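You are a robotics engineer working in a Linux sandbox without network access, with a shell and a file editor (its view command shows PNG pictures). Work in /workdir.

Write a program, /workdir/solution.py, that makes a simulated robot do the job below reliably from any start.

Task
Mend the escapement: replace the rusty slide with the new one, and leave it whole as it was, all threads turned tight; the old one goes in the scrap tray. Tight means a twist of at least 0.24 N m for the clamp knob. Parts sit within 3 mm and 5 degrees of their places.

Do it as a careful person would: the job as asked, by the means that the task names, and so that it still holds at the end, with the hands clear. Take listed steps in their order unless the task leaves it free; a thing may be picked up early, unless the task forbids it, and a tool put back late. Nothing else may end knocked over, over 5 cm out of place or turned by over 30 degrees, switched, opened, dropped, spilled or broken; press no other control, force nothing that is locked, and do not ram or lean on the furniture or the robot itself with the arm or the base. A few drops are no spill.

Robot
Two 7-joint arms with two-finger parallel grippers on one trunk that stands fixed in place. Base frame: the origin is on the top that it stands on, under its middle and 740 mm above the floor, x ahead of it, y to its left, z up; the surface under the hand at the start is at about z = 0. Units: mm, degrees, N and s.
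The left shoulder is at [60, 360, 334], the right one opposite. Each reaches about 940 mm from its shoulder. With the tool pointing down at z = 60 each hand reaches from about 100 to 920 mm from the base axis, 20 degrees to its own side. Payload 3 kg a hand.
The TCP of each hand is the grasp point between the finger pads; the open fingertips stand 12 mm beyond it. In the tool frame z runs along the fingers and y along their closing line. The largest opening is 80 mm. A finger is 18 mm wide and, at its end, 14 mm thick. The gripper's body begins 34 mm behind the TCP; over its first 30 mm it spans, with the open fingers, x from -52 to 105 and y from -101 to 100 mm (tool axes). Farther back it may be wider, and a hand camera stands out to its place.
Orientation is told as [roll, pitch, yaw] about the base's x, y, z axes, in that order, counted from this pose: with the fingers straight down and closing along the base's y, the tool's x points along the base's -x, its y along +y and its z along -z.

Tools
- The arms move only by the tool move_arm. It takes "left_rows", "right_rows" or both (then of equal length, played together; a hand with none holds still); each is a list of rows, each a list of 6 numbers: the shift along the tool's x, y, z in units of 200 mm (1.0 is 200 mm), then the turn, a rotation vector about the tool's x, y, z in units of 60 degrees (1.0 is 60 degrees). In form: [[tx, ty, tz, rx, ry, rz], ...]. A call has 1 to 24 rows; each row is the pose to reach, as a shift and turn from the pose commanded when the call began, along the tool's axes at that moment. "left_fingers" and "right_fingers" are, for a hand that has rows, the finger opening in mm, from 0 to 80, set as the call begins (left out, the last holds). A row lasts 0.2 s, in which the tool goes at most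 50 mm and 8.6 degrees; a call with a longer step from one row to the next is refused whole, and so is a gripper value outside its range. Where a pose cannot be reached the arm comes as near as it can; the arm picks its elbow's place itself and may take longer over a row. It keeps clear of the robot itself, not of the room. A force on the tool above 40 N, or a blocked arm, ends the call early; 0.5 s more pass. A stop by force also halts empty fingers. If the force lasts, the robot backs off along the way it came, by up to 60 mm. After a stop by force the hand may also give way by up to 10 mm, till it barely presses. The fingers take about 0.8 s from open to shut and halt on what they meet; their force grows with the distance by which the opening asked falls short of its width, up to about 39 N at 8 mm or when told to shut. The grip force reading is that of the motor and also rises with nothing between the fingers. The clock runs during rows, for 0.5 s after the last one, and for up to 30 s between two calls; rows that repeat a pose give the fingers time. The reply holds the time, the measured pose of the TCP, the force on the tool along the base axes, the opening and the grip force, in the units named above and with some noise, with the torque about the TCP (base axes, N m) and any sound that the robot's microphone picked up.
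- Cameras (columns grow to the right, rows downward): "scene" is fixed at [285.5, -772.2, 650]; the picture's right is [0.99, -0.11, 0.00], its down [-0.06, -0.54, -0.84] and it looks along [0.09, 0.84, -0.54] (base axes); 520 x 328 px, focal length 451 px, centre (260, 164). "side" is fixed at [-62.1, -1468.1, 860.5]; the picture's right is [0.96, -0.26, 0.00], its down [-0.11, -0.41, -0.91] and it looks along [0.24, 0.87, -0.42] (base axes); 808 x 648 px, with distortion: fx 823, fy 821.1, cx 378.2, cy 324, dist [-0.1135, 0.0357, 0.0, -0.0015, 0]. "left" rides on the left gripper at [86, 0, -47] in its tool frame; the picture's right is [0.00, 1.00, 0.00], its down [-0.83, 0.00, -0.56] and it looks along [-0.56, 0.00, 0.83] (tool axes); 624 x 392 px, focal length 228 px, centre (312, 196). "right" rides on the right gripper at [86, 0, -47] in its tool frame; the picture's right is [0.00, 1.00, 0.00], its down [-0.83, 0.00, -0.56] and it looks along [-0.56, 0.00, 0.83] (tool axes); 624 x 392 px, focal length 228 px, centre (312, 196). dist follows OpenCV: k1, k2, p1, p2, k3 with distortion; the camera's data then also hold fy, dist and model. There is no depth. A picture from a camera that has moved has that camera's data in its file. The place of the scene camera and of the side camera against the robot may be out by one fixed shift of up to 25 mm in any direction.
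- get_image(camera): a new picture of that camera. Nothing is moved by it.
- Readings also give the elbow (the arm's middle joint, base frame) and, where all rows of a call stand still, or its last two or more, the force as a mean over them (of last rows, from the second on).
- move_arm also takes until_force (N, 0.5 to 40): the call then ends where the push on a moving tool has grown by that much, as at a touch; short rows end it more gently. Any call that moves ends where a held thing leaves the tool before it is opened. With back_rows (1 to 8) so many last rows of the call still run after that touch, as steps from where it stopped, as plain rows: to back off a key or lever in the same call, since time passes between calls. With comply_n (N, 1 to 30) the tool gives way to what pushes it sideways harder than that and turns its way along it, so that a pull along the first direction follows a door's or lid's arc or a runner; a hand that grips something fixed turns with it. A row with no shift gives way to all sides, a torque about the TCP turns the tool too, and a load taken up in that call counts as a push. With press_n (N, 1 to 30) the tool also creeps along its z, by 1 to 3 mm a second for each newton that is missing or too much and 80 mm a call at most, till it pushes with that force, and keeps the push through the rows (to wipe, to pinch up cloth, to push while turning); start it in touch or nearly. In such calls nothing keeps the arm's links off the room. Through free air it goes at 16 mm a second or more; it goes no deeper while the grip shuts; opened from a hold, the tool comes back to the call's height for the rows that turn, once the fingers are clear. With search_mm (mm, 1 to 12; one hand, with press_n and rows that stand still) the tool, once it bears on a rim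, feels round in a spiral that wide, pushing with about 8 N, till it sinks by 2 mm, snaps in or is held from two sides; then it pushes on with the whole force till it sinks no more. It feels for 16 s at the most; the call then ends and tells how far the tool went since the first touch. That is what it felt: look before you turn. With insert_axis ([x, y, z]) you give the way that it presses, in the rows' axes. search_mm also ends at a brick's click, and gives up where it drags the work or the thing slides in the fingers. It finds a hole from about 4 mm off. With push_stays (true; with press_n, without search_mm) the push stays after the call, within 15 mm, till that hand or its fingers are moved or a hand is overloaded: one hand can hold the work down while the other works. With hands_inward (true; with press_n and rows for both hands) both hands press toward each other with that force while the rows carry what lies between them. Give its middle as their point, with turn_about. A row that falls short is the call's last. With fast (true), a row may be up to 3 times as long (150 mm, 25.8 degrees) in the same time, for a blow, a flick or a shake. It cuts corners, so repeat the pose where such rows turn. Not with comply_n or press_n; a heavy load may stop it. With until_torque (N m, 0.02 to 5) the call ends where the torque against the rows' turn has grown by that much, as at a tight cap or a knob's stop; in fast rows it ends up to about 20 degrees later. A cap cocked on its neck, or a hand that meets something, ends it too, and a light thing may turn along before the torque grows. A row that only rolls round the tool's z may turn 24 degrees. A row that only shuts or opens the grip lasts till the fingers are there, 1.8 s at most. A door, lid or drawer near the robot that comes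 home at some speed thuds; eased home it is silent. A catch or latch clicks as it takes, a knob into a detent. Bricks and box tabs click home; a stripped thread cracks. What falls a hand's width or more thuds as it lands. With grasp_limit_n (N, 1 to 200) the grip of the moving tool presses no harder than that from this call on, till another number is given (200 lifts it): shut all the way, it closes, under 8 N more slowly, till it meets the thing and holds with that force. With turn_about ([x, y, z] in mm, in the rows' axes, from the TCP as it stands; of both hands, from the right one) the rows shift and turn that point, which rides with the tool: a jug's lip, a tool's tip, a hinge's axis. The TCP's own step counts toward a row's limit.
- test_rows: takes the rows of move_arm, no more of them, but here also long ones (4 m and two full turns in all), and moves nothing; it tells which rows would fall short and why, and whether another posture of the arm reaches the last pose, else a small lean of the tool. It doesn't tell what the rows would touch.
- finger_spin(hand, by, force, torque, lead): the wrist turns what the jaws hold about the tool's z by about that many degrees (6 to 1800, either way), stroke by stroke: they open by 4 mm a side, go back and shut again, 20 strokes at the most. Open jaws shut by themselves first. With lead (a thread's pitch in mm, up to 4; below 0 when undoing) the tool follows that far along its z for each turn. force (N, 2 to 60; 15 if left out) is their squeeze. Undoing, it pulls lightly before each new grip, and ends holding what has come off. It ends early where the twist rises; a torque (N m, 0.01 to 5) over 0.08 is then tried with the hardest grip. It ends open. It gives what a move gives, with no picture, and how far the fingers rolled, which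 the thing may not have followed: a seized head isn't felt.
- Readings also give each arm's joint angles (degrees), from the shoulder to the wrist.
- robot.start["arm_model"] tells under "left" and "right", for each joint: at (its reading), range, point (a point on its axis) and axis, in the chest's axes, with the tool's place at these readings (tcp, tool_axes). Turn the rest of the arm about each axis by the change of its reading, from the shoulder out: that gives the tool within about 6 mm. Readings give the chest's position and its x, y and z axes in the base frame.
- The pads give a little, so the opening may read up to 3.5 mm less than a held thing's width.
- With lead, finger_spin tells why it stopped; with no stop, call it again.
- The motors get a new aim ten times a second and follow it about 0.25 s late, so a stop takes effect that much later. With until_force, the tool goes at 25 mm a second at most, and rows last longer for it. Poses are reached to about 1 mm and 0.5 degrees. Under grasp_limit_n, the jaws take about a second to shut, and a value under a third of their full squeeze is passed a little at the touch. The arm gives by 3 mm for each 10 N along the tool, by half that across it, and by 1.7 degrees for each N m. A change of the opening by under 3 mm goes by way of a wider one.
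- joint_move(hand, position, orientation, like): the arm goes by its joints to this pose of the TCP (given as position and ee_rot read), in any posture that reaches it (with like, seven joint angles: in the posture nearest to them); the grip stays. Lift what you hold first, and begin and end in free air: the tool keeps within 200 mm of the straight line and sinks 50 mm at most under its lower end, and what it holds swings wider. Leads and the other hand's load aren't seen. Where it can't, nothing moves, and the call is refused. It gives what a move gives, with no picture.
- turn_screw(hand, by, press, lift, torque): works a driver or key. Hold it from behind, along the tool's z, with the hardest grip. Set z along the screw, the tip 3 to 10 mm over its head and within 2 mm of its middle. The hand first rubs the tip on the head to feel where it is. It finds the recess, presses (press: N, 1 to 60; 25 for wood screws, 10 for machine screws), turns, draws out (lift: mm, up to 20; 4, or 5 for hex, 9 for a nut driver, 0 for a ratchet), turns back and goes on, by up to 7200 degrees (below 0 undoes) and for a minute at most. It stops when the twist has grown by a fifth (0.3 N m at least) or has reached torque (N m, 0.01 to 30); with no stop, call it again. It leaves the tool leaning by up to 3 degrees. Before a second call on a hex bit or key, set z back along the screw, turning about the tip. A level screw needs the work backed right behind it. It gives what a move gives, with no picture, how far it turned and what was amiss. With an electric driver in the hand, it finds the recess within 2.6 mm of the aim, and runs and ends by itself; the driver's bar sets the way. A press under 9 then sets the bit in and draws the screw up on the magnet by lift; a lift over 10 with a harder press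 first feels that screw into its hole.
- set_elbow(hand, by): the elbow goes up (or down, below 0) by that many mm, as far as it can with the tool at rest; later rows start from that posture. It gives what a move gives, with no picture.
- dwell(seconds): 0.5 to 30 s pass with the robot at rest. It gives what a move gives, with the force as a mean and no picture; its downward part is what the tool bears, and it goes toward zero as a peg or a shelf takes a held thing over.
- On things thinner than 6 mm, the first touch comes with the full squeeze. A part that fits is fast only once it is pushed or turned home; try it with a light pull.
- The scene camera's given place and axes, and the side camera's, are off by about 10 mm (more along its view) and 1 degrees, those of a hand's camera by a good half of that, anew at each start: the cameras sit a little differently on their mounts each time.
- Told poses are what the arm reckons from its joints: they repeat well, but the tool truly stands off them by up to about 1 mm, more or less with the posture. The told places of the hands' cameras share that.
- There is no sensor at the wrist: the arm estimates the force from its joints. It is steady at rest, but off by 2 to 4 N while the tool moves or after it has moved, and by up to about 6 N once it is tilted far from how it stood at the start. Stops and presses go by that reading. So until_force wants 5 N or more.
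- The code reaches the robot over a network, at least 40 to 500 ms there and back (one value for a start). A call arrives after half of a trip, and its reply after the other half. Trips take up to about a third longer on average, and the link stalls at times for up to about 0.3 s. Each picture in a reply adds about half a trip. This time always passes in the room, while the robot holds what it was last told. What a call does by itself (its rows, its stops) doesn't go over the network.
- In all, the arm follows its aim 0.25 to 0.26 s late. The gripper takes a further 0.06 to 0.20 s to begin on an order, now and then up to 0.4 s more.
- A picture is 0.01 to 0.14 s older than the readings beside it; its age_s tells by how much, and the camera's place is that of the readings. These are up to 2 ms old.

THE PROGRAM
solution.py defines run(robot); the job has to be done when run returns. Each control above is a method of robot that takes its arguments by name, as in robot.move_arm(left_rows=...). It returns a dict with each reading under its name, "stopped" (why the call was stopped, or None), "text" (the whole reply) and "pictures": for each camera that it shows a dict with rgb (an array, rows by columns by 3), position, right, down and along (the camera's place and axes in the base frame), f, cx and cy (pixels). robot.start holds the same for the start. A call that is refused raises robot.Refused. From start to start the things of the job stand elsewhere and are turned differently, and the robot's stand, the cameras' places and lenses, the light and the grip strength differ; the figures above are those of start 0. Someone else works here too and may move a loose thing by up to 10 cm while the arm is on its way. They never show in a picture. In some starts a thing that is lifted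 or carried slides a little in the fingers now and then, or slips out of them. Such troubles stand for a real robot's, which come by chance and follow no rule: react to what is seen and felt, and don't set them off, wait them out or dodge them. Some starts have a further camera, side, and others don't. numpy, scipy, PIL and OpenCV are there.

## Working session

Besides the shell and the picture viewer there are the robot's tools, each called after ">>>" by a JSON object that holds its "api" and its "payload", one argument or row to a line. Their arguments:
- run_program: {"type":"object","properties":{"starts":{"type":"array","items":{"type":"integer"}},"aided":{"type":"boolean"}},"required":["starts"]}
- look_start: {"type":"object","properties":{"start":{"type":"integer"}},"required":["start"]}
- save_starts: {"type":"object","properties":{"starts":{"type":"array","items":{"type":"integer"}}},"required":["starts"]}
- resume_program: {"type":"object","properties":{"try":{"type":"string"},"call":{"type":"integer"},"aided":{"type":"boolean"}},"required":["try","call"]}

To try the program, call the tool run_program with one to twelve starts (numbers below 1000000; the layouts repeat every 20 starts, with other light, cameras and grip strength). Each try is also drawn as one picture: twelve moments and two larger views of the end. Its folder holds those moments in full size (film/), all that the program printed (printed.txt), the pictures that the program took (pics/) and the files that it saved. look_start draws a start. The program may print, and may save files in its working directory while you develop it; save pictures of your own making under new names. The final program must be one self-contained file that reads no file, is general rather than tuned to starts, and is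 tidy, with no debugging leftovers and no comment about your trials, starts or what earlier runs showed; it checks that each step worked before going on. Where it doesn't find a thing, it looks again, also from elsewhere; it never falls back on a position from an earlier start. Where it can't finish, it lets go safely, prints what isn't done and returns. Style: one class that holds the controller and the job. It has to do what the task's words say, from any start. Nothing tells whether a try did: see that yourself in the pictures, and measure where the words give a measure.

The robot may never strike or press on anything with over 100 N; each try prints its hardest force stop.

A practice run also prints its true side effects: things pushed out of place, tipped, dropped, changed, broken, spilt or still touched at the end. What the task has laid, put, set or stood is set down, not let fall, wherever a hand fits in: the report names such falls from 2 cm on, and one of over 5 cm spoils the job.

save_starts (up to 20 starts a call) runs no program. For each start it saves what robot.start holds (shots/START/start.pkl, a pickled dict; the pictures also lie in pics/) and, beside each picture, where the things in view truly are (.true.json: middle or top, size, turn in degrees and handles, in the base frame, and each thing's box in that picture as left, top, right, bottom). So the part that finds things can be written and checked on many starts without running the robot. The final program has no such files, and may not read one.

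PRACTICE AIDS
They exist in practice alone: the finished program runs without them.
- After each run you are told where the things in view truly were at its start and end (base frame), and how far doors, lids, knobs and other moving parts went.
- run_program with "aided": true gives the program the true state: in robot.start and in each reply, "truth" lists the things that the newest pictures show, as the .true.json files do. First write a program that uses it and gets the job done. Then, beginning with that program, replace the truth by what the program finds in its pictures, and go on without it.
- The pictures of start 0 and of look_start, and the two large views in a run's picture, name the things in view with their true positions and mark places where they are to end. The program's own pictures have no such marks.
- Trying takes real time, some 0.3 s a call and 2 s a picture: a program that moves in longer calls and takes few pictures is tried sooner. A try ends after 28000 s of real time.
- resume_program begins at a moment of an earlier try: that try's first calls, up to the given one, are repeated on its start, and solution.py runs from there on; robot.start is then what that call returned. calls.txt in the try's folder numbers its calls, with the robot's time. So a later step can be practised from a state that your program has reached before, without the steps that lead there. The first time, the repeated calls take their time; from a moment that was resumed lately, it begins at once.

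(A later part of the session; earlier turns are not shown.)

```bash
cd /workdir; sed -n 450,880p dev/job.py
```

```text
    def sample(self, view, image, points):
        return ndimage.map_coordinates(np.float32(image), self.project(view, points).T[::-1], order=1)

    @staticmethod
    def within(view, pixels):
        return ((pixels > 2) & (pixels < np.subtract(view.grey.shape[::-1], 3))).all(-1)

    def blobs(self, view, colour):
        """The outer edge of each patch of a colour, to a fraction of a pixel."""
        if colour not in view.blobs:
            mask, strength = view.colours[colour]
            mask = cv2.morphologyEx(mask.astype(np.uint8), cv2.MORPH_CLOSE, np.ones((3, 3), np.uint8))
            across = np.linspace(-2.5, 2.5, 11)
            view.blobs[colour] = []
            for contour in cv2.findContours(mask, cv2.RETR_EXTERNAL, cv2.CHAIN_APPROX_NONE)[0]:
                if cv2.contourArea(contour) < 25:
                    continue
                edge = ndimage.gaussian_filter1d(contour[:, 0].astype(float), 1.5, axis=0, mode='wrap')
                normal = (np.roll(edge, -1, 0) - np.roll(edge, 1, 0))[:, ::-1] * (-1, 1)
                normal /= norm(normal, axis=1, keepdims=True) + 1e-6
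                for _ in range(2):
                    line = edge[:, None] + across[:, None] * normal[:, None]
                    level = ndimage.map_coordinates(strength, [line[..., 1], line[..., 0]], order=1, mode='nearest')
                    fall = level[:, :1] - level[:, -1:]
                    inside = np.clip((level - level[:, -1:]) / np.maximum(fall, 1), 0, 1)
                    edge = edge + normal * np.clip((inside.sum(1, keepdims=True) - 5.5) / 2, -1.2, 1.2)
                clear = (fall[:, 0] > 4) & self.within(view, edge)
                if clear.sum() > 10:
                    view.blobs[colour].append(edge[clear])
        return view.blobs[colour]

    def off_outline(self, view, pieces, pose, pixels):
        """How far pixels lie outside the silhouette of a solid; below zero, inside it."""
        distances = []
        for piece in pieces:
            corners = self.project(view, placed(pose, piece))
            corners = corners[cv2.convexHull(corners.astype(np.float32), returnPoints=False)[:, 0]]
            normals = (np.roll(corners, -1, 0) - corners)[:, ::-1] * (1, -1)
            normals /= norm(normals, axis=1, keepdims=True) + 1e-9
            distances.append((pixels @ normals.T - (corners * normals).sum(1)).max(1))
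        return np.min(distances, axis=0)

    def support(self, part, view, pose, grain=0.7):
        """The share of the part's outline that the picture bears out; some of it may lie beyond the picture's edge."""
        pieces = SOLIDS[part][part.colour]
        edges = np.vstack([np.empty((0, 2)), *self.blobs(view, part.colour)])
        hull = cv2.convexHull(self.project(view, placed(pose, np.vstack(pieces))).astype(np.float32))[:, 0]
        sides = np.roll(hull, 1, 0) - hull
        shown = self.within(view, hull + np.linspace(0, 1, 10)[:, None, None] * sides).mean(0)
        length = max(abs(sides).max(1) @ shown, 0.6 * abs(sides).max(1).sum())
        return (abs(self.off_outline(view, pieces, pose, edges)) < max(1.3, grain)).sum() / length

    def fit(self, part, views, guess, freedom, reach=25.0, grain=0.7, axes=np.eye(3), calibrate=False):
        """Moves a pose until the part's outline meets the coloured edges within reach (pixels).

        Returns the pose and its support. With calibrate, the camera's place on the hand is fitted too.
        """
        pivot = frame(*placed(guess, (0, 0, part.middle)))
        pivot[:3, :3] = axes
        from_pivot = inv(pivot) @ guess
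        marks = []
        for view in views:
            for colour, pieces in SOLIDS[part].items():
                edges = np.vstack([np.empty((0, 2)), *self.blobs(view, colour)])
                marks.append((view, pieces, edges[abs(self.off_outline(view, pieces, guess, edges)) < reach]))
        spread = np.r_[freedom, (8, 8, 8, 0.6, 0.6, 0.6) if calibrate else np.zeros(6)]
        free = spread > 0

        def adopt(values):
            change = np.zeros(12)
            change[free] = values * spread[free]
            if calibrate:
                self.camera_error[views[0].hand] = motion(change[6:])
            return pivot @ motion(change[:6]) @ from_pivot

        def misfit(values, scale):
            pose = adopt(values)
            gaps = np.concatenate([self.off_outline(view, pieces, pose, edges) for view, pieces, edges in marks])
            return np.r_[0.5 * gaps / np.hypot(1, gaps / scale), values]

        values = np.zeros(free.sum())
        for scale in np.geomspace(reach / 2, grain, 4):
            values = least_squares(misfit, values, args=(scale,), xtol=1e-4, ftol=1e-4, max_nfev=25).x
        pose = adopt(values)
        return pose, np.mean([self.support(part, view, pose, grain) for view in views])

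    def patches(self, part, views, top):
        """The middles and headings of bodies of the part's colour and about its size that all views show."""
        grid = np.mgrid[0:790:6.0, -900:900:6.0, 3:top:6.0]
        points, inside = grid.reshape(3, -1).T, np.ones(grid[0].size, bool)
        for view in views:
            mask = np.zeros(view.grey.shape, np.uint8)
            for edge in self.blobs(view, part.colour):
                cv2.fillConvexPoly(mask, cv2.convexHull(np.int32(edge + 0.5)), 1)
            inside[inside] = self.sample(view, mask, points[inside]) > 0.4
        labels = ndimage.label(inside.reshape(grid[0].shape))[0].ravel()
        shares = np.bincount(labels) * 6 ** 3 / np.prod(part.size)
        for label in np.argsort(-shares)[1:9]:
            body = points[labels == label]
            on_leaflet = (norm((self.leaflet - body.mean(0))[:, :2], axis=1) < 6).any()
            if 0.12 < shares[label] < 15 and not on_leaflet and body[:, 0].mean() < self.wall:
                _, sides, yaw = cv2.minAreaRect(np.float32(body[:, :2]))
                yield frame(*body.mean(0), yaw + 90 * (sides[0] < sides[1]))

    def spot(self, part, views, freedom=LYING, grain=2.5):
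        """Searches whole pictures for a part; its pose, or None."""
        turns = [(0, 0, 0)] + [(0, 0, 30)] * (part is KNOB)
        if freedom == FREE:
            turns += [(90, 0, 0), (0, 90, 0), (45, 0, 0), (-45, 0, 0), (0, 35, 0), (0, -35, 0)]
            turns += [(-90, 0, 0), (0, -90, 0), (180, 0, 0)] * (part is KNOB)
        best, best_score = None, 0.4 if freedom == FREE else WELL_SEEN
        for patch in self.patches(part, views, part.size[2] if freedom == LYING else 125):
            guess = levelled(patch, 0 if freedom == LYING else patch[2, 3] - part.middle)
            for turn in turns:
                pose, support = self.fit(part, views, guess @ turned(part, turn), freedom, 15, grain)
                pose, likeness = self.oriented(part, views, pose, freedom == FREE)
                if support + likeness > best_score:
                    best, best_score = pose, support + likeness
        return best

    def markings(self, part, view, pose, play=4):
        """How well a slide's slot, hole and notch show on the face of it that is up; above zero, they do."""
        x, y = np.mgrid[-34:35:2, -10:11:2]
        cut = ((abs(x) < 12) & (abs(y) < 5)) | (np.hypot(x + 28, y) < 4) | ((abs(x - 26) < 3) & (y > 7))
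        pattern = cut.ravel() - cut.mean()
        face = np.c_[x.ravel(), y.ravel(), np.full(x.size, 20 * (pose[2, 2] > 0))]
        shifts = play * np.mgrid[-1:1:5j, -1:1:5j, -1:1:3j].reshape(3, -1).T
        points = np.vstack([placed(pose @ frame(dx, dy, 0, yaw), face) for dx, dy, yaw in shifts])
        level = self.sample(view, view.colours[part.colour][1], points).reshape(-1, *x.shape)
        faint = (level / np.maximum(level.max(2, keepdims=True), 1)).reshape(len(shifts), -1)
        return (-faint @ pattern / (norm(pattern) * faint.std(1) * x.size ** 0.5 + 1e-6)).max() - 0.45

    def oriented(self, part, views, pose, overturned=False):
        """Of the poses that share an outline, the one that the part has, and how far its looks speak for it."""
        if part is KNOB:
            collar = placed(pose, np.c_[ring(np.r_[0:360:60], 6), np.full(6, 4)])
            shown = np.mean([self.sample(view, view.colours['brass'][0], collar) for view in views])
            return pose, (shown - 0.5) * (tilt(pose) > 45)
        turns = [(0, 0, 0), (0, 0, 180)] + [(180, 0, 0), (0, 180, 0)] * overturned
        twins = [pose @ turned(part, turn) for turn in turns]
        if part is NEW_SLIDE and abs(pose[2, 2]) > 0.6:
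            scores = [np.mean([self.markings(part, view, twin) for view in views]) for twin in twins]
            return twins[np.argmax(scores)], max(scores)
        last = {**self.places, **self.missing}.get(part, pose)
        return max(twins, key=lambda twin: (part is not NEW_SLIDE and twin[2, 2] > 0,
                                            np.trace(twin[:3, :3].T @ last[:3, :3]))), 0.0

    def textured_points(self, views):
        """Points in space, from three pictures taken side by side."""
        def window(image):
            return cv2.blur(image, (7, 7))

        details = [cv2.Sobel(np.log(view.grey), cv2.CV_32F, 1, 0, scale=1 / 8) for view in views]
        energy = window(details[0] ** 2) + 1e-4
        corners = views[0].centre + np.array(rectangle(200, 120))
        eye = self.camera(views[0])[2, 3]
        heights = eye - 1 / np.linspace(1 / (eye + 15), 1 / (eye - 230), 100)
        matches = np.ones((len(heights), *energy.shape), np.float32)
        for match, height in zip(matches, heights):
            plane = self.back_project(views[0], corners, height)
            for view, detail in zip(views[1:], details[1:]):
                warp = cv2.getPerspectiveTransform(np.float32(self.project(view, plane)), np.float32(corners))
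                other = cv2.warpPerspective(detail, warp, energy.shape[::-1])
                np.minimum(match, 2 * window(details[0] * other) / (energy + window(other ** 2)), out=match)
        level, best = matches.argmax(0), matches.max(0)
        rival = np.zeros_like(best)
        for index, match in enumerate(matches):
            rival = np.maximum(rival, match * (abs(level - index) > 4))
        sure = (best > 0.6) & (rival < best - 0.2)
        return self.back_project(views[0], np.argwhere(sure)[:, ::-1], heights[level[sure]])

    def map_leaflet(self, views):
        """Finds the leaflet as the largest steep plane and notes the room that it takes."""
        points = self.textured_points(views)
        beside = abs(placed(inv(self.seat['right']), points)[:, 1]) > 70
        points = points[(points[:, 2] > 35) & (points[:, 0] < self.wall - 20) & beside]
        if len(points) < 200:
            return
        design, face = np.c_[points[:, :2], np.ones(len(points))], np.zeros(len(points), bool)
        for trio in np.random.default_rng(0).integers(len(points), size=(300, 3)):
            plane = np.linalg.lstsq(design[trio], points[trio, 2], rcond=None)[0]
            on_plane = abs(design @ plane - points[:, 2]) < 4 * np.hypot(1, norm(plane[:2]))
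            if 0.8 < norm(plane[:2]) < 8 and on_plane.sum() > face.sum():
                face = on_plane
        if face.sum() < 200:
            return
        plane = np.linalg.lstsq(design[face], points[face, 2], rcond=None)[0]
        slope = norm(plane[:2])
        foot = frame(yaw=np.degrees(np.arctan2(plane[1], plane[0]))) @ frame(-plane[2] / slope)
        depth, width, height = LEAFLET_SIZE
        along = np.sort(placed(inv(foot), points[face])[:, 1])
        near_end = np.percentile(max(np.split(along, np.flatnonzero(np.diff(along) > 80) + 1), key=len), 0.5) - 8
        tent = roof(-4, depth, near_end, near_end + width, 0)
        tent[:, 2] = np.minimum((tent[:, 0] + 8) * slope, height)
        self.leaflet = placed(foot, tent)

    def find_wall(self, views):
        """Notes how far ahead the long blue rail begins that runs along the wall."""
        edges = [self.back_project(view, edge, 0) for view in views for edge in self.blobs(view, 'blue')]
        self.wall = min((np.percentile(edge[:, 0], 20) for edge in edges if np.ptp(edge[:, 1]) > 300), default=np.inf)

    def overview(self, hand, x, y):
        """Three pictures from high above, side by side; the middle one first."""
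        self.turn_to(hand, frame(x, y))
        views = []
        for shift in (-90, 0, 90):
            self.travel(hand, frame(x, y + shift, 380) @ GAZE, fingers=80)
            views.append(self.look(hand))
        return [views[1], views[0], views[2]]

    def close_views(self, hand, middle):
        """Pictures of a point from three sides, as far as the hand can take them."""
        obstacles, views = self.obstacles(robot=True), []
        for x, y in middle[:2] + ring(np.r_[0:360:120], 65):
            options = []
            for yaw in range(0, 360, 45):
                for height in (135, 200):
                    goal = frame(x, y, middle[2] + height, yaw) @ frame(65) @ GAZE
                    ease = self.comfort(hand, goal, obstacles, 80)
                    if ease > MARGIN:
                        merit = ease - abs(self.wrist_turn(hand, goal)[0]) / 5 - height / 2
                        options.append(SimpleNamespace(merit=merit, hand=hand, goal=goal, above=0))
            stand = self.best_in_reach(options)
            if stand:
                self.travel(hand, stand.goal, fingers=80)
                views.append(self.look(hand))
        return views

    def locate(self, part):
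        """Finds a missing part, however it lies: first from high above, then from close by."""
        freedom, last = LYING if part is TRAY else FREE, self.missing[part][:2, 3]
        for lookout in sorted(LOOKOUTS, key=lambda stand: norm(last - stand[1:]) + 200 * self.at_rest(stand[0])):
            views = self.overview(*lookout)
            self.refresh_places(views)
            rough = self.spot(part, views, freedom)
            for hand in sorted(HANDS, key=self.at_rest) if rough is not None else ():
                views = self.close_views(hand, placed(rough, (0, 0, part.middle)))
                pose = self.spot(part, views, freedom, grain=0.7) if len(views) > 1 else None
                if pose is None:
                    continue
                flat, support = self.fit(part, views, settled(part, pose), LEVEL, reach=8)
                leeway = 0.05 if part is COVER else 0.2     # the outline of a slide is less sharp
                if support > np.mean([self.support(part, view, pose) for view in views]) - leeway:
                    pose = flat
                del self.missing[part]
                if self.in_seat(hand, part, pose):
                    self.fitted.add(part)
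                else:
                    self.places[part] = levelled(pose) if stands(pose) else pose
                return
        raise RuntimeError(f'the {part.name} was not found')

    def refresh_places(self, views):
        """Notes where things stand that have been pushed or moved since they were last seen."""
        for part, last in self.places.items():
            pose = self.spot(part, views) if stands(last) else None
            if pose is not None and norm((pose - last)[:2, 3]) > 7:
                self.places[part] = pose

    def in_seat(self, hand, part, pose):
        """Whether this pose is the part's place in the escapement; for the knob, anywhere on the thread."""
        off = inv(raised(self.seat[hand], part.seat + part.middle)) @ pose @ frame(z=part.middle)
        if part is KNOB:
            return norm(off[:2, 3]) < 4 and tilt(pose) < 15 and -4 < off[2, 3] < THREAD_START + 3 - part.seat
        return norm(off[:2, 3]) < 6 and abs(off[2, 3]) < (4.5 if part is COVER else 6) and norm(off[1:3, 0]) < 0.09

    def look_again(self, hand, part):
        """Notes the place of a loose thing afresh; it has to be near the last one."""
        view, last = self.look(hand), self.places[part]
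        pose, support = self.fit(part, [view], last, LYING)
        if stands(last):
            pose, likeness = self.oriented(part, [view], pose)
            support += min(likeness, 0)
            elsewhere = self.spot(part, [view]) if support < WELL_SEEN else None
            if elsewhere is not None:
                pose, support = elsewhere, WELL_SEEN
        elif support < WELL_SEEN:
            pose, support = last, self.support(part, view, last, 4)
        if support < HALF_SEEN:
            self.missing[part] = self.places.pop(part)
            raise RuntimeError(f'the {part.name} is not where it was')
        self.places[part] = pose
        change = step_between(last, pose)
        if norm(change[:3]) > 8 or norm(change[3:]) > (31 if part is KNOB else 8):
            raise RuntimeError(f'the {part.name} has moved')

    def calibrate(self, hand, seat):
        """Finds the camera's true place on the hand, and the seat, from views all round the cover."""
        self.turn_to(hand, seat)
        side = 1 if hand == 'left' else -1
        views, mounts = [], []
        for height, turn in ((190, 90), (125, 90), (125, -85), (125, 0)):
            self.travel(hand, seat @ frame(z=height, yaw=FITTING_TURN[hand] + side * turn) @ DOWN, fingers=80)
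            views.append(self.look(hand))
            mounts.append(inv(self.tcp(hand)) @ views[-1].told)
        self.mount[hand] = np.mean(mounts, axis=0)
        cover, support = self.fit(COVER, views, raised(seat, COVER.seat), LYING, reach=50, calibrate=True)
        if support < WELL_SEEN:
            raise RuntimeError(f'the {hand} camera could not be calibrated on the cover')
        self.seat[hand] = raised(cover, -COVER.seat)
        return views

    def find_seat(self, views):
        """The seat frame, roughly: from the knob, the cover under it and the caps on the cylinder."""
        knob = self.spot(KNOB, views, LEVEL)
        if knob is None:
            return None
        guess = frame(*knob[:2, 3], knob[2, 3] - KNOB.seat + COVER.seat)
        cover, support = max((self.fit(COVER, views, guess @ frame(yaw=yaw), LEVEL, reach=15)
                              for yaw in range(0, 180, 30)), key=lambda fit: fit[1])
        if support < WELL_SEEN:
            return None
        caps = np.vstack([CYLINDER_CAPS + (x, y, -COVER.seat) for x, y in ring(np.r_[0:360:60], 2)])
        cover = max((cover, cover @ frame(yaw=180)), key=lambda end: sum(
            self.sample(view, view.colours['blue'][1], placed(end, caps)).sum() for view in views))
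        return frame(*cover[:2, 3], 0, heading(cover))

    def survey(self):
        """Finds the escapement, the leaflet, the tray and the new slide."""
        for lookout in LOOKOUTS[:4]:
            views = self.overview(*lookout)
            seat = self.find_seat(views)
            if seat is not None:
                break
        else:
            raise RuntimeError('the escapement was not found')
        self.calibrate('right', seat)
        self.find_wall(views)
        self.map_leaflet(views)
        for part in (TRAY, NEW_SLIDE):
            for some in (views, views[:2], views[::2]):
                pose = self.spot(part, some)
                if pose is not None:
                    self.places[part] = pose
                    break
            else:
                self.missing[part] = seat
        self.calibrate('left', self.seat['right'])

    # ---------------------------------------------------------------- holding

    @staticmethod
    def grip(part, turn=0.0):
        """The hand's pose in the frame of an upright part that it holds."""
        return frame(z=part.grip, yaw=turn) @ DOWN

    def close_on(self, hand, part, hold, width, force=200.0):
        """Shuts the fingers on a part; hold is the pose that it will have in the tool frame."""
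        self.set_fingers(hand, 0, force)
        self.held = SimpleNamespace(hand=hand, part=part, pose=hold, width=width, opening=min(width + 14, 80))
        self.feel_hold()

    def holds(self):
        return abs(self.state[self.held.hand + '_opening'] - self.held.width) < 5.5

    def feel_hold(self):
        if not self.holds():
            raise RuntimeError(f'the {self.held.part.name} is not between the fingers')

    def see_hold(self):
        """Measures how the part sits in the fingers; tells whether it could be made out."""
        self.feel_hold()
        held = self.held
        view = self.look(held.hand)
        tool = view.told @ inv(self.mount[held.hand])
        freedom = np.add(HELD, (0, 0, 0, 0, 0, 20 * (held.part is KNOB)))
        best, best_support = None, (WELL_SEEN + HALF_SEEN) / 2
        for shift, sunk, lean in ((0, 0, 0), (0, 8, 0), (10, 0, 0), (-10, 0, 0), (0, 5, 15), (0, 5, -15)):
            guess = tool @ motion([shift, 0, sunk, 0, lean, 0]) @ held.pose
            pose, support = self.fit(held.part, [view], guess, freedom, axes=tool[:3, :3])
            if support > best_support:
                best, best_support = pose, support
            if best_support > 0.8:
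                break
        if best is not None:
            held.pose = inv(tool) @ best
        return best is not None

    def let_go(self):
        held, self.held = self.held, None
        self.set_fingers(held.hand, held.opening)

    def suits(self, hand, part, hold):
        """Whether a part that is held like this can be taken straight to where it belongs."""
        if part is OLD_SLIDE:
            return hand == 'right'
        if part is KNOB:
            return hand == 'left' and tilt(DOWN @ hold) < 15
        error = step_between(self.grip(part, FITTING_TURN[hand]), inv(hold))
        return norm(error[3:]) < 13 and abs(error[0]) < 15

    @staticmethod
    def landing(part, hold):
        """The hand's pose in which a part that is held like this lies over the origin, as upright as can be."""
        across = round(hold[1, 2])
        faces = [hold[:3, 2]]
        if across or part is OLD_SLIDE:
            faces += [-hold[:3, 2], hold[:3, 1], -hold[:3, 1]]
        x, _, z = min(faces, key=lambda face: face[2])
        lean = np.clip(np.degrees(np.arctan2(x, -z)), *LEAN)
        topple = -20 * across * (part is COVER)
        tool = DOWN @ motion([0, 0, 0, topple, 0, 0]) @ motion([0, 0, 0, 0, lean, 0])
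        corners = placed(tool @ hold, CORNERS[part])
        return frame(*-corners.mean(0)[:2], -corners[:, 2].min()) @ tool

    @staticmethod
    def headroom(pose, opening):
        """How much lower the hand could be before it came too near the table."""
        tips = [(x, y, 12) for x, y in rectangle(18, opening + 28)]
        return min(placed(pose, tips)[:, 2].min() - 1.5, placed(pose, HAND_CORNERS)[:, 2].min() - 4)

    # ---------------------------------------------------------------- taking and laying down

    def square_grips(self, part):
        """The hand's poses with the pads flat on two sides of a loose part: with its width there, and a merit."""
        place, depth = self.places[part], part.middle - part.grip
        if part is not KNOB:
            sides = [(line, width, part.middle) for line, width in zip(place[:3, :3].T, part.size) if width < 80]
        elif place[2, 2] > 0.8:
            sides = [(place[:3, :2] @ line, 36, part.middle) for line in ring(np.r_[90:270:60], 1)]
        elif place[2, 2] < -0.8:    # upside down, it is taken by its collar
            sides = [(place[:3, :2] @ line, 18, -2) for line in ring(np.r_[0:180:30], 1)]
        else:
            sides = [(np.cross(place[:3, 2], (0, 0, 1)) / norm(place[:2, 2]), 36, part.middle), (place[:3, 2], 30, 15)]
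        for (line, width, middle), sense, shift in product(sides, (1, -1), (0, 20, -20)):
            x, y, z = sense * line
            if abs(z) > 0.6 or (shift and (part is KNOB or width == part.size[0])):
                continue
            start = frame(*placed(place, (shift, 0, middle)), np.degrees(np.arctan2(-x, y)))
            start = start @ motion([0, 0, 0, np.degrees(np.arcsin(z)), 0, 0]) @ DOWN
```

```bash
cd /workdir; sed -n 880,1300p dev/job.py
```

```text
            start = start @ motion([0, 0, 0, np.degrees(np.arcsin(z)), 0, 0]) @ DOWN
            x, _, z = start[:3, :3].T @ place[:3, 2]
            for lean in {round(np.clip(np.degrees(np.arctan2(-x, -z)), *LEAN)), -26, -20, 0, 20, 40, 50}:
                pose = start @ motion([0, 0, 0, 0, lean, 0]) @ frame(z=depth)
                if placed(inv(pose) @ place, CORNERS[part])[:, 2].min() > -28:
                    yield pose, width, -abs(lean) / 4 - abs(shift) / 3 - width / 4

    def choose_grip(self, part):
        """The best way to take a loose part. If need be, the fingers come a little askew and square it as they shut."""
        place, obstacles, options = self.places[part], self.obstacles(part, robot=True), []
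        for (pose, width, merit), (roll, skew) in product(self.square_grips(part), ASKEW):
            opening = width + 14 + abs(skew) / 2
            goal = pose @ motion([0, 0, 0, roll, 0, skew])
            lift = max(-self.headroom(goal, opening), 0)
            goal, hold = raised(goal, lift), inv(raised(pose, lift)) @ place
            if lift > 5 or (opening > 80 and (roll or skew)):
                continue
            merit -= abs(roll) / 2 + abs(skew) / 3 + 2 * lift
            if part is not OLD_SLIDE:
                laid = self.landing(part, hold) @ hold
                merit -= 3 * tilt(laid) + tilt(settled(part, laid))
            for hand in HANDS:
                ease = self.comfort(hand, goal, obstacles, min(opening, 80))
                if ease >= 0:
                    bonus = (min(ease, 10) + ease / 3 + 40 * self.suits(hand, part, hold) - 3 * self.at_rest(hand)
                             - abs(self.wrist_turn(hand, goal)[0]) / 60)
                    options.append(SimpleNamespace(merit=merit + bonus, hand=hand, goal=goal, above=LOOK_HEIGHT,
                                                   hold=hold, width=width, opening=min(opening, 80)))
        return self.best_in_reach(options)

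    def ways_out(self, part, place, obstacles):
        """The ways to slide a part over free table to where it is easier to take, pushing it or resting on it."""
        half, corners = np.divide(part.size, 2), placed(place, CORNERS[part])
        middle, low, top = corners.mean(0), corners[:, 2].min(), corners[:, 2].max()
        kerbs = obstacles[obstacles[:, 2] > low + 3] * (1, 1, 0) + middle * (0, 0, 1)
        tall = obstacles[obstacles[:, 2] > 25, :2]
        for way, length in product(ring(np.r_[0:360:15], 1), (30, 70, 120, 180)):
            passed = (frame(*way * far) @ place @ frame(z=half[2]) for far in np.linspace(15, length, 10))
            if any((abs(placed(inv(pose), kerbs)) < half).all(1).any() for pose in passed):
                continue
            end = frame(*way * length) @ levelled(place)
            ease = max(self.comfort(hand, end @ self.grip(part, turn), obstacles, 60)
                       for hand, turn in product(HANDS, (0, 180)))
            room = min(norm(tall - middle[:2] - way * length, axis=1).min(), 110)
            merit = 60 * (ease > 0) + ease + room - length / 10
            behind = middle[:2] + way * (((corners - middle)[:, :2] @ way).min() - 22)
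            yield merit, frame(*behind, low + 4), way * (length + 15), 0
            yield merit - 30, frame(*middle[:2], top), way * length, 2

    def shove_out(self, part):
        """Slides a part that is hemmed in toward the open, with the shut fingertips."""
        place = self.missing[part] = self.places.pop(part)
        obstacles, options = self.obstacles(robot=True), []
        for merit, tip, shift, press in sorted(self.ways_out(part, place, obstacles), key=lambda way: -way[0]):
            for hand, yaw, lean in product(HANDS, range(0, 360, 15), (0, 12, 25, 50)):
                goal = tip @ frame(yaw=yaw) @ DOWN @ motion([0, 0, 0, 0, lean, 0]) @ frame(lean / 6, 0, -12)
                if self.headroom(goal, 0) >= 0 and all(
                        self.comfort(hand, frame(*shift * i / 3) @ goal, obstacles, 0) >= 0 for i in range(4)):
                    options.append(SimpleNamespace(merit=merit - lean / 10, hand=hand, goal=goal, above=LOOK_HEIGHT,
                                                   shift=shift, press=press))
            if len(options) > 10:
                break
        shove = self.best_in_reach(options)
        if shove is None:
            raise RuntimeError(f'no hand can get at the {part.name}')
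        hand = shove.hand
        self.travel(hand, raised(shove.goal, LOOK_HEIGHT), fingers=0)
        self.feel(hand, shove.goal, beyond=3 * shove.press, force=6)
        start = raised(self.aim[hand], -shove.press)
        self.move(hand, start, frame(*shove.shift) @ start, stride=5.0, until_force=20)
        self.rise(hand, 150)

    def pick_up(self, part):
        """Takes a loose part, looking at it twice on the way down."""
        grip = self.choose_grip(part)
        if grip is None:
            self.shove_out(part)
            raise RuntimeError(f'the {part.name} was hemmed in')
        hand, on_part = grip.hand, inv(self.places[part]) @ grip.goal
        self.travel(hand, raised(grip.goal, LOOK_HEIGHT), fingers=grip.opening)
        self.look_again(hand, part)
        self.descend(hand, raised(self.places[part] @ on_part, 28))
        self.look_again(hand, part)
        self.go(hand, raised(self.places[part] @ on_part, 26))
        self.descend(hand, self.places[part] @ on_part)
        del self.places[part]
        self.close_on(hand, part, grip.hold, grip.width)
        self.draw_clear()

    def lift_off(self, part):
        """Takes a part out of the escapement with the right hand, as deep in the fingers as there is room for."""
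        grip = frame(z=max(OVER_RAILS - part.seat, 7.5), yaw=FITTING_TURN['right']) @ DOWN
        goal = raised(self.seat['right'], part.seat) @ grip
        self.turn_to('right', goal)
        self.travel('right', raised(goal, 110 - goal[2, 3]), fingers=part.size[1] + 14)
        self.go('right', raised(goal, 26), stride=20.0)
        self.descend('right', goal)
        if part is COVER:
            cover, support = self.fit(COVER, [self.look('right')], raised(self.seat['right'], COVER.seat), LYING)
            if support > WELL_SEEN:
                self.seat['right'] = raised(cover, -COVER.seat)
        self.fitted.remove(part)
        self.close_on('right', part, inv(grip), part.size[1])
        self.draw_clear()

    def draw_clear(self):
        """Lifts the held part gently straight up, off whatever is round it; one that is caught is let go."""
        hand, part = self.held.hand, self.held.part
        height = max(self.free_height(hand, self.aim[hand], self.obstacles()) - self.aim[hand][2, 3], 15)
        stopped = self.move(hand, raised(self.aim[hand], height), stride=5.0, until_force=20)
        self.feel_hold()
        if stopped:
            self.write_off()
            raise RuntimeError(f'the {part.name} is caught')

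    def write_off(self):
        """Opens the hand, and notes that its part has to be looked for."""
        self.fitted.discard(self.held.part)
        self.missing[self.held.part] = self.tcp(self.held.hand) @ self.held.pose
        self.let_go()

    def landings(self, spots, obstacles):
        """Those of these level frames at which the hand has room to lay its part down."""
        held = self.held
        landing = self.landing(held.part, held.pose)
        for spot in spots:
            goal = spot @ landing
            ease = self.comfort(held.hand, goal, obstacles, held.opening, loaded=True)
            if ease >= 0:
                merit = 8 * ease - abs(self.wrist_turn(held.hand, goal)[0]) / 2
                yield SimpleNamespace(merit=merit, hand=held.hand, goal=goal, above=45, spot=spot)

    def carry_over(self, options):
        """Brings the held part over the best of these landings; returns its frame."""
        landing = self.best_in_reach(options)
        if landing is None:
            raise RuntimeError(f'there is no place in reach for the {self.held.part.name}')
        self.travel(landing.hand, raised(landing.goal, landing.above))
        return landing.spot

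    def put_down(self, spot):
        """Sets the held part down by touch and looks how it lies; one that has had to tip over is missing."""
        held = self.held
        self.see_hold()
        goal = spot @ self.landing(held.part, held.pose)
        spare = min(self.headroom(goal, held.opening) - spot[2, 3], 10)
        self.go(held.hand, raised(goal, max(22, 10 - spare)), stride=25.0)
        if not self.feel(held.hand, raised(goal, max(-spare, 0)), max(spare, 0), force=7) and spare == 10:
            raise RuntimeError(f'nothing was felt under the {held.part.name}')
        self.feel_hold()
        self.write_off()
        self.rise(held.hand, goal[2, 3] + LOOK_HEIGHT)
        if tilt(goal @ held.pose) < 12:
            self.places[held.part] = levelled(self.missing.pop(held.part), spot[2, 3])
            self.look_again(held.hand, held.part)

    def set_aside(self):
        """Lays the held part on a free spot from which a hand can take it on."""
        hand, part, hold = self.held.hand, self.held.part, self.held.pose
        obstacles = self.obstacles(robot=True)
        takers = {KNOB: [('left', turn) for turn in (0, 120, 240)], OLD_SLIDE: [('right', 0), ('right', 180)]}
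        spots = [frame(x, y, 0, heading(self.seat[hand]) + yaw)
                 for x, y in np.mgrid[240:610:30, -420:70:30].reshape(2, -1).T for yaw in range(0, 360, 45)
                 if self.polar('right', frame(x, y))[0] > 250 and norm(obstacles[:, :2] - (x, y), axis=1).min() > 70]
        options = []
        for option in self.landings(spots, obstacles):
            place = levelled(option.goal @ hold)
            ease = max(self.comfort(taker, place @ self.grip(part, turn), obstacles, 60)
                       for taker, turn in takers.get(part, FITTING_TURN.items()))
            way = norm((option.goal - self.aim[hand])[:2, 3]) + norm((place - self.seat[hand])[:2, 3])
            option.merit += 8 * ease - way
            options.append(option)
        self.put_down(self.carry_over(options))

    # ---------------------------------------------------------------- fitting

    def insert(self, seat):
        """Lowers the held part over the stud until its underside is at this height, or the fingers are at the rails."""
        hand, part = self.held.hand, self.held.part
        self.travel(hand, raised(self.seat[hand], STUD_TOP + 20) @ self.grip(part, FITTING_TURN[hand]))
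        for _ in range(3):
            if not (self.see_hold() and self.suits(hand, part, self.held.pose)):
                raise RuntimeError(f'the {part.name} does not sit well in the fingers')
            hold = self.held.pose
            if part is KNOB:
                hold = hold @ frame(yaw=-heading(DOWN @ hold))
            goal = self.seat[hand] @ inv(hold)
            for gap in (9, 4):
                self.go(hand, raised(goal, STUD_TOP + gap), stride=10.0)
            depth = max(seat, OVER_RAILS - goal[2, 3])
            self.feel(hand, raised(goal, depth), beyond=min(goal[2, 3] + depth - OVER_RAILS, 6), stride=2.3)
            for searches_left in (3, 2, 1, 0):
                self.feel_hold()
                if (self.tcp(hand) @ hold)[2, 3] < depth + 2.5:
                    return
                if searches_left:
                    self.play(hand, [self.aim[hand]] * 2, press_n=10, search_mm=4)
                    self.aim[hand] = self.tcp(hand)
            self.draw_clear()
        raise RuntimeError(f'the {part.name} does not go in')

    def check_seated(self, hand, part):
        view, seat = self.look(hand), raised(self.seat[hand], part.seat)
        if part is NEW_SLIDE:
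            seated = self.markings(part, view, seat, 2) > 0
        else:
            pose, support = self.fit(part, [view], seat, (5, 5, 5, 2, 2, 20))
            error = step_between(seat, pose)
            slack, turn = (2.8, error[3:5]) if part is KNOB else (4.5, error[3:])
            seated = support > HALF_SEEN and norm(error[:3]) < slack and norm(turn) < 4
        if not seated:
            self.fitted.remove(part)
            self.missing[part] = seat
            raise RuntimeError(f'the {part.name} is not seen in its place')

    # ---------------------------------------------------------------- the knob

    def over_stud(self, height, turn):
        """The left hand's pose on a knob that stands at this height."""
        return raised(self.seat['left'], height) @ self.grip(KNOB, turn)

    def roll(self, turn, lead=0.0, swing=23.0, **options):
        """Turns the left hand about the stud to this yaw, rising by the lead for each full turn."""
        here = inv(self.over_stud(0, 0) @ DOWN) @ self.aim['left']
        angle = turn - heading(here)
        shares = np.linspace(0, angle, int(abs(angle) / swing) + 2)[1:]
        return self.play('left', [self.over_stud(here[2, 3] + lead * share / 360, heading(here) + share)
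                                  for share in shares], **options)

    def see_knob(self):
        """The height and the yaw of the knob on the stud."""
        view, seat = self.look('left'), self.seat['left']
        fits = [self.fit(KNOB, [view], seat @ frame(z=THREAD_START - 3, yaw=yaw), (1, 1, 10, 0, 0, 30))
                for yaw in (-20, 0, 20)]
        pose, support = max(fits, key=lambda fit: fit[1])
        if support < HALF_SEEN or pose[2, 3] > THREAD_START + 4:
            self.fitted.remove(KNOB)
            self.missing[KNOB] = pose
            raise RuntimeError('the clamp knob is not seen on its thread')
        return pose[2, 3], heading(inv(seat) @ pose)

    def come_to_knob(self):
        self.turn_to('left', self.seat['left'])
        self.travel('left', self.over_stud(103, 0), fingers=KNOB.size[1] + 14)
        self.descend('left', self.over_stud(self.see_knob()[0], 0))

    def grip_knob(self, turn, force=200.0):
        """Turns the open hand to about this yaw and shuts it on two flats; returns the knob's height and the yaw."""
        self.roll(turn)
        height, lobes = self.see_knob()
        turn += (lobes - turn + 30) % 60 - 30
        self.go('left', self.over_stud(height, turn), swing=15.0, stride=15.0)
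        self.close_on('left', KNOB, inv(self.grip(KNOB)), KNOB.size[1], force)
        return height, turn

    def knob_is_free(self):
        """Tries the held knob with a light pull."""
        start, height = self.aim['left'], self.tcp('left')[2, 3]
        self.move('left', raised(start, 4.5))
        if self.tcp('left')[2, 3] > height + 3:
            return True
        self.move('left', start)
        return False

    def unscrew_knob(self):
        self.come_to_knob()
        turn = STROKE[0]
        for _ in range(24):
            height, turn = self.grip_knob(turn)
            self.roll(turn + 180, THREAD_PITCH)
            if height > THREAD_START - 3 and self.knob_is_free():
                self.fitted.remove(KNOB)
                self.draw_clear()
                return
            self.let_go()
            turn = STROKE[0] + (turn - STROKE[0] + 30) % 60 - 30
        raise RuntimeError('the clamp knob does not come off')

    def tighten_knob(self):
        """Runs the knob down with a light grip, then turns it slowly until the twist is felt three times running."""
        self.come_to_knob()
        turn, stops = STROKE[1], 0
        for _ in range(30):
            height, turn = self.grip_knob(turn, force=200.0 if stops else 20.0)
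            if stops:
                stopped = self.roll(turn - 70, THREAD_PITCH, swing=3.0, until_torque=TIGHT)
            else:
                stopped = self.roll(turn - 180, THREAD_PITCH + 2 * (height > THREAD_START - 1), until_torque=0.2)
            self.let_go()
            stops = stops + 1 if stopped else 0
            if stops == 4:
                return
            turn = STROKE[1] + (turn - STROKE[1] + 30) % 60 - 30
        raise RuntimeError('the clamp knob does not come tight')

    # ---------------------------------------------------------------- the job

    def in_tray(self):
        """Whether the rusty slide lies in the scrap tray."""
        if OLD_SLIDE not in self.places or TRAY not in self.places:
            return False
        corners = placed(inv(self.places[TRAY]) @ self.places[OLD_SLIDE], CORNERS[OLD_SLIDE])
        return (abs(corners).max(0) < (75, 55, 35)).all()

    def scrap_old_slide(self):
        """Lays the rusty slide in the tray. If it has fallen in, it stays as it lies only where no hand can take it."""
        self.scrapped = self.in_tray()
        if OLD_SLIDE in self.fitted:
            self.lift_off(OLD_SLIDE)
        else:
            self.pick_up(OLD_SLIDE)
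        self.scrapped = False
        if not self.suits(self.held.hand, OLD_SLIDE, self.held.pose):
            return
        spots = [frame(x, y, TRAY_FLOOR, yaw) for x, y, yaw in np.mgrid[-20:21:10, -6:7:6, 0:360:30].reshape(3, -1).T]
        tray = self.places[TRAY]
        spot = inv(tray) @ self.carry_over(self.landings([tray @ spot for spot in spots], self.obstacles(robot=True)))
        self.look_again('right', TRAY)
        self.scrapped = True
        self.put_down(self.places[TRAY] @ spot)

    def fit_in(self, part):
        self.pick_up(part)
        hand = self.held.hand
        if not self.suits(hand, part, self.held.pose):
            return
        self.insert(THREAD_START if part is KNOB else part.seat)
        self.let_go()
        self.fitted.add(part)
        self.rise(hand, 130)
        if part is not KNOB:
            self.check_seated(hand, part)

    def finish(self):
        self.tighten_knob()
        self.rise('left', 130)
        for part in (COVER, KNOB):
            self.check_seated('left', part)
        self.tight = True

    def to_do(self):
        """What is left of the job, in its order."""
        scrapped, stack = self.scrapped and self.in_tray(), [NEW_SLIDE, COVER, KNOB]
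        while scrapped and stack and stack[0] in self.fitted:
            del stack[0]
        return ([('take off', part) for part in stack[::-1] if part in self.fitted]
                + [('scrap', OLD_SLIDE)] * (not scrapped)
                + [('fit', part) for part in stack]
                + [('tighten', KNOB)] * (not self.tight))

    def advance(self):
        """Does the next thing that the state of the job calls for."""
        self.choice = self.stalled = None
        action, part = self.to_do()[0]
        astray = [other for other, place in self.places.items() if other not in (part, OLD_SLIDE) and not stands(place)]
        if len(self.seat) < 2:
            self.survey()
        elif self.held:
            self.set_aside()
        elif self.missing:
            self.locate(next(iter(self.missing)))
        elif astray:
            self.pick_up(astray[0])
        elif action == 'take off' and part is KNOB:
            self.unscrew_knob()
        elif action == 'take off':
            self.lift_off(part)
        elif action == 'scrap':
            self.scrap_old_slide()
        elif action == 'fit':
            self.fit_in(part)
        else:
            self.finish()

    def recover(self):
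        """Gets the hands clear after a step that went wrong; a part that is still held stays in the hand."""
        self.failed += [self.choice] * bool(self.choice)
        if self.held and (self.held.part in self.fitted or not self.holds()):
            self.write_off()
        if self.held:
            self.draw_clear()
        else:
            for hand in HANDS:
                self.rise(hand, 150)
            if self.stalled:
                hand, middle = self.stalled, self.seat.get('right', frame(350))
                self.move(hand, *self.route(hand, frame(*(middle - self.aim[hand])[:2, 3]) @ self.aim[hand]))
                self.swing(hand, self.polar(hand, middle)[1])

    def withdraw(self):
        """Lowers what is held until it rests, lets go of it and takes the hands away."""
        if self.held:
            self.feel(self.held.hand, raised(self.aim[self.held.hand], 14 - self.aim[self.held.hand][2, 3]))
            self.write_off()
        for hand in HANDS:
            self.rise(hand, 300)

    def attempt(self, step):
        try:
            step()
            return True
        except (RuntimeError, ValueError, cv2.error, self.robot.Refused) as trouble:
            print(trouble)
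            return False

    def run(self):
        setbacks = 0
        for _ in range(MOST_STEPS):
            if self.to_do() and setbacks < MOST_SETBACKS and not self.attempt(self.advance):
                setbacks += 1
                self.attempt(self.recover)
        self.attempt(self.withdraw)
        left = [f'{action} the {part.name}' for action, part in self.to_do()]
        print('Not done: ' + ', '.join(left) + '.' if left else 'The escapement is mended.')


def run(robot):
    EscapementRepair(robot).run()
```

```bash
cd /workdir; cat dev/S dev/L dev/mk; cat dev/wrap.py; dev/S 037 112 | cut -c1-200 | head -70
```

```text
#!/bin/bash
# S run start [t0 t1]: story of a run
awk -v a=${3:-0} -v b=${4:-99999} '$1+0>=a && $1+0<=b' /workdir/runs/$1_start$2/log.txt | grep -e LOCATED -e '!!' -e '< choose_grip' -e '< hold' -e 'RIG' -e '< carry_over' -e '> insert' -e '> lift_off' -e '> finish' -e '> unscrew' -e 'search_mm' -e Traceback -e 'STOP.*\(blocked\|above\|left the\)' | sed 's/  */ /g; s/, /,/g; s/\.0,/,/g; s/stopped in row/r/; s/; the commanded pose.*//; s/RuntimeError//; s/ opening=.*//' | cut -c1-${W:-190}
#!/bin/bash
# L run start from to [t]: compact log between sim times
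awk -v a=$3 -v b=$4 '$1+0>=a && $1+0<=b' /workdir/runs/$1_start$2/log.txt | { if [ "$5" = t ]; then cat; else grep -v -e ' truth ' -e ' fit '; fi; } | grep -v -e '> let_go' -e '> close_on' -e '> see_' -e '> feel' -e '< feel' | sed "s/'grasp_limit_n'/gl/; s/'[a-z]*_fingers'/f/; s/stopped in row/r/; s/the commanded pose.*//; s/the force on the tool changed.*/force/; s/  */ /g; s/, /,/g; s/\.0,/,/g" | cut -c1-${W:-200}
#!/bin/bash
# mk [p max]: dev solution.py; with p, the test rig lets go of carried parts
cd /workdir; cat dev/job.py dev/wrap.py > solution.py; [ -n "$1" ] && echo "_DROP = ($1, $2)" >> solution.py; python3 -c "import ast;ast.parse(open('solution.py').read())"


# ======== dev wrapper (not part of the final program)
import pickle as _pk, time as _tm, traceback as _tb
_DROP = None
import warnings; warnings.simplefilter("ignore")
_LOG = open('log.txt', 'w')
def _fmt(a):
    if isinstance(a, Part): return a.name
    if isinstance(a, np.ndarray) and a.shape == (4, 4):
        R = a[:3, :3] if a[2, 2] > 0 else a[:3, :3] @ DOWN[:3, :3]
        return '<%.1f %.1f %.1f|%.1f %.1f %.1f%s>' % (*a[:3, 3], *Rotation.from_matrix(R).as_euler('xyz', degrees=True), '' if a[2, 2] > 0 else ' v')
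    if isinstance(a, SimpleNamespace): return 'view%s' % a.n if hasattr(a, 'n') else '{' + ' '.join(k + '=' + _fmt(DOWN @ x if k == 'hold' else x) for k, x in vars(a).items() if k not in ('above', 'spot')) + '}'
    if isinstance(a, (list, tuple)): return '[' + ','.join(_fmt(x) for x in a[:5]) + (']' if len(a) <= 5 else '..]')
    if isinstance(a, (float, np.floating)): return '%.2f' % a
    if isinstance(a, np.ndarray): return str(np.round(a, 1).tolist()) if a.size < 8 else 'arr%s' % (a.shape,)
    return str(a)[:70]
class _Proxy:
    def __init__(s, r): s._r = r; s.start = r.start; s.Refused = r.Refused; s.n = 0; s.t = 0; s.depth = 0; s.truth = None; s.npic = 0; s.drops = 0; s.rng = np.random.default_rng(int(abs(sum(r.start['left_position'])) * 10) + int(_tm.time()))
    def log(s, *a): print('%5.0f' % s.t, ' ' * s.depth + ' '.join(str(x) for x in a), file=_LOG, flush=True)
    def __getattr__(s, name):
        def f(**kw):
            J = getattr(s, 'J', None); rows = name == 'move_arm' and J and J.held and J.held.part not in J.fitted and kw.get(J.held.hand + '_rows')
            if rows and len(kw) == 1 and len(rows) > 5 and _DROP and s.drops < _DROP[1] and s.rng.random() < _DROP[0] and J.holds():
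                h = J.held.hand; k = int(s.rng.integers(2, len(rows) - 1)); s.drops += 1
                P = [motion(np.array(r) * (200, 200, 200, 60, 60, 60)) for r in rows]
                s._r.move_arm(**{h + '_rows': rows[:k]})
                rest = [(step_between(P[k - 1], p) / (200, 200, 200, 60, 60, 60)).tolist() for p in [P[k - 1]] * int(s.rng.integers(1, 4)) + P[k:k + 3]]
                s._r.move_arm(**{h + '_rows': rest, h + '_fingers': min(J.held.width + 8, 80)})
                rep = s._r.move_arm(**{h + '_rows': [[0] * 6], h + '_fingers': 0}); s.n += 3
                rep['stopped'] = 'test rig drop'; s.log('RIG DROP', J.held.part.name, k, len(rows)); s.t = rep['t']
                return rep
            rep = getattr(s._r, name)(**kw); s.n += 1
            s.t = rep.get('t', s.t)
            h = kw.get('hand') or ('left' if 'left_rows' in kw else 'right')
            if name == 'get_image':
                s.npic += 1
                s.last_pic = rep['pictures'][kw['camera']]
                if rep.get('truth'): s.truth = {t['name']: t for t in rep['truth'] if 'centre' in t}; s.log('   truth', [(k[:5], t['centre'], t['yaw'], t['tilt']) for k, t in s.truth.items() if k != 'leaflet'])
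            elif name == 'test_rows':
                s.log('#%d test' % s.n, h, rep['text'][:260].replace('\n', ' '))
            else:
                extra = [l for l in rep['text'].split('\n') if not l.startswith(('left', 'right', 'chest', 't:', 'stop', 'head', 'truth'))]
                s.log('#%d' % s.n, h[0].upper(), len(kw.get(h + '_rows', [])), {k: v for k, v in kw.items() if not k.endswith('rows')} or '', rep[h + '_position'], rep[h + '_ee_rot'], 'F', rep[h + '_force'], 'Tz', rep[h + '_ft_torque'][2], 'op', rep[h + '_opening'], rep[h + '_gripper_force'], 'j', [round(j) for j in rep[h + '_joint angles']], ('STOP ' + rep['stopped'][:110]) if rep.get('stopped') else '', extra or '')
            return rep
        return f
_QUIET = {'ways_out', 'tcp', 'rows', 'play', 'move', 'polar', 'wrist_turn', 'obstacles', 'clearance', 'route', 'reaches', 'comfort', 'told_pose', 'camera', 'project', 'back_project', 'sample', 'blobs', 'off_outline', 'support', 'grip', 'opening', 'over_stud', 'feel_hold', 'set_fingers', 'turn_to', 'headroom', 'drawn_in', 'look', 'rise', 'roll', 'oriented', 'go', 'markings', 'resting', 'hidden', 'free_height', 'at_rest', 'stance', 'holds', 'suits', 'landing', 'square_grips', 'landings', 'patches', 'in_tray', 'to_do', 'attempt', 'advance', 'run', 'in_seat', 'descend', 'feel', 'let_go', 'close_on'}
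def _wrap(name, fn):
    def g(self, *a, **k):
        px = self.robot
        if name == 'fit':
            t = _tm.process_time(); r = fn(self, *a, **k); px.log('fit', _fmt(a[0]), _fmt(a[1]), _fmt(a[2]), '->', _fmt(r), '%.1fs' % (_tm.process_time() - t)); return r
        px.log('>', name, *[_fmt(x) if name not in ('best_in_reach', 'carry_over') else len(x) if isinstance(x, list) else '' for x in a], k or ''); px.depth += 1
        try: r = fn(self, *a, **k)
        except Exception as e:
            px.depth -= 1
            if not getattr(e, '_seen', 0): print('%.0f' % px.t, end=' '); px.log('!! raised in', name, repr(e)); e._seen = 1
            raise
        px.depth -= 1
        if name == 'see_hold': px.log('< hold', r, _fmt(DOWN @ self.held.pose))
        elif name == 'locate': px.log('< LOCATED', a[0].name, _fmt(self.places.get(a[0], 'seat')), 'TRUE', (px.truth or {}).get(a[0].name) and [px.truth[a[0].name][q] for q in ('centre', 'yaw', 'tilt')])
        elif name == 'calibrate': px.log('< calib', np.round(step_between(np.eye(4), self.camera_error[a[0]]), 2), _fmt(self.seat[a[0]]))
        elif name == 'find_wall': px.log('< wall', round(self.wall - self.seat['right'][0, 3]))
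        elif name == 'map_leaflet': px.log('< leaflet', np.round(self.leaflet[[0, -1]]).tolist() if len(self.leaflet) else None)
        elif r is not None: px.log('<', name, _fmt(r))
        return r
    return g
for _n, _f in list(vars(EscapementRepair).items()):
    if callable(_f) and not isinstance(_f, staticmethod) and not _n.startswith('_') and _n not in _QUIET:
        setattr(EscapementRepair, _n, _wrap(_n, _f))
_look = EscapementRepair.look
def _look2(self, hand):
    v = _look(self, hand); px = self.robot; v.n = px.n
    _pk.dump({'pic': {k: x for k, x in px.last_pic.items() if k != 'rgb'}, 'hand': hand, 'err': self.camera_error[hand], 'mount': self.mount.get(hand), 'tool': self.tcp(hand), 'leaflet': self.leaflet, 'wall': self.wall, 'missing': {p.name: x for p, x in self.missing.items()}, 'scrapped': self.scrapped, 'fitted': [p.name for p in self.fitted], 'errs': self.camera_error, 'mounts': self.mount, 'held2': self.held and {**vars(self.held), 'part': self.held.part.name}, 'seat': self.seat, 'places': {p.name: x for p, x in self.places.items()}, 'truth': px.truth, 'held': self.held and (self.held.part.name, self.held.pose), 'png': cv2.imencode('.png', np.ascontiguousarray(px.last_pic['rgb'][:, :, ::-1]))[1]}, open('v%03d.pkl' % v.n, 'wb'))
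    return v
EscapementRepair.look = _look2
def _restore(J, d):
    P = {p.name: p for p in (KNOB, COVER, OLD_SLIDE, NEW_SLIDE, TRAY)}
    J.seat = d['seat']; J.places = {P[k]: x for k, x in d['places'].items()}
    J.camera_error.update(d.get('errs', {d['hand']: d['err']})); J.mount.update(d.get('mounts', {d['hand']: d['mount']}))
    if 'leaflet' in d: J.leaflet = d['leaflet']; J.fitted = {P[k] for k in d['fitted']}
    J.wall = d.get('wall', d['seat']['right'][0, 3] + 445); J.missing = {P[k]: x for k, x in d.get('missing', {}).items()}; J.scrapped = d.get('scrapped', False)
    if d.get('held2'): J.held = SimpleNamespace(**{**d['held2'], 'part': P[d['held2']['part']]})
def run(robot):
    px = _Proxy(robot)
    try:
        if '_STATE' in globals():
            px.start = {**_STATE['start'], **robot.start}; px.n = _STATE['n']
            J = px.J = EscapementRepair(px); _restore(J, _STATE); _experiment(J, px)
        else: px.J = EscapementRepair(px); px.J.run()
    except Exception:
        px.log(_tb.format_exc()); print(_tb.format_exc()[-300:])
    print('t', px.t, 'calls', px.n)
 66 > unscrew_knob 
 207 < carry_over <330.0 -150.0 0.0|0.0 0.0 -0.3>
 207 < hold True <2.1 -0.5 -19.0|-0.5 -1.4 -1.0>
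 215 > lift_off cover plate 
 244 < carry_over <450.0 -30.0 0.0|0.0 0.0 89.9>
 244 < hold True <0.2 0.4 -7.3|0.1 0.1 179.9>
 251 > lift_off rusty slide 
 269 < carry_over <210.8 309.7 4.0|0.0 0.0 149.6>
 269 < hold True <1.3 0.5 -22.0|0.0 0.3 -179.9>
 289 < choose_grip {merit=-8.32 hand=left goal=<208.1 -250.0 16.6|0.0 -20.0 157.5 v> hold=<15.4 0.0 -23.2|0.0 20.0 0.0> width=24
 319 < carry_over <240.0 -180.0 0.0|0.0 0.0 -0.3>
 319 < hold True <11.4 0.1 -21.5|0.1 23.8 -0.1>
 326 !! raised in put_down ('the left hand did not arrive (out of reach)')
 327 !! raised in recover ('the left hand did not arrive (out of reach)')
 329 !! raised in travel ('the left hand did not arrive (out of reach)')
 330 !! raised in recover ('the left hand did not arrive (out of reach)')
 330 !! raised in travel ('the left hand did not arrive (out of reach)')
 331 !! raised in recover ('the left hand did not arrive (out of reach)')
 332 !! raised in travel ('the left hand did not arrive (out of reach)')
 333 !! raised in recover ('the left hand did not arrive (out of reach)')
 334 !! raised in travel ('the left hand did not arrive (out of reach)')
 335 !! raised in recover ('the left hand did not arrive (out of reach)')
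 336 !! raised in travel ('the left hand did not arrive (out of reach)')
 337 !! raised in recover ('the left hand did not arrive (out of reach)')
 338 !! raised in travel ('the left hand did not arrive (out of reach)')
 338 !! raised in recover ('the left hand did not arrive (out of reach)')
 339 !! raised in travel ('the left hand did not arrive (out of reach)')
 340 !! raised in recover ('the left hand did not arrive (out of reach)')
 341 !! raised in travel ('the left hand did not arrive (out of reach)')
 342 !! raised in recover ('the left hand did not arrive (out of reach)')
 343 !! raised in travel ('the left hand did not arrive (out of reach)')
 344 !! raised in recover ('the left hand did not arrive (out of reach)')
 345 !! raised in travel ('the left hand did not arrive (out of reach)')
 346 !! raised in recover ('the left hand did not arrive (out of reach)')
 347 !! raised in travel ('the left hand did not arrive (out of reach)')
 348 !! raised in recover ('the left hand did not arrive (out of reach)')
 348 !! raised in travel ('the left hand did not arrive (out of reach)')
 349 !! raised in recover ('the left hand did not arrive (out of reach)')
 350 !! raised in travel ('the left hand did not arrive (out of reach)')
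 351 !! raised in recover ('the left hand did not arrive (out of reach)')
 352 !! raised in travel ('the left hand did not arrive (out of reach)')
 353 !! raised in recover ('the left hand did not arrive (out of reach)')
 354 !! raised in travel ('the left hand did not arrive (out of reach)')
 355 !! raised in recover ('the left hand did not arrive (out of reach)')
 356 !! raised in travel ('the left hand did not arrive (out of reach)')
 356 !! raised in recover ('the left hand did not arrive (out of reach)')
 357 !! raised in travel ('the left hand did not arrive (out of reach)')
 358 !! raised in recover ('the left hand did not arrive (out of reach)')
 359 !! raised in travel ('the left hand did not arrive (out of reach)')
 360 !! raised in recover ('the left hand did not arrive (out of reach)')
 361 !! raised in travel ('the left hand did not arrive (out of reach)')
 362 !! raised in recover ('the left hand did not arrive (out of reach)')
 363 !! raised in withdraw ('the left hand did not arrive (out of reach)')
```

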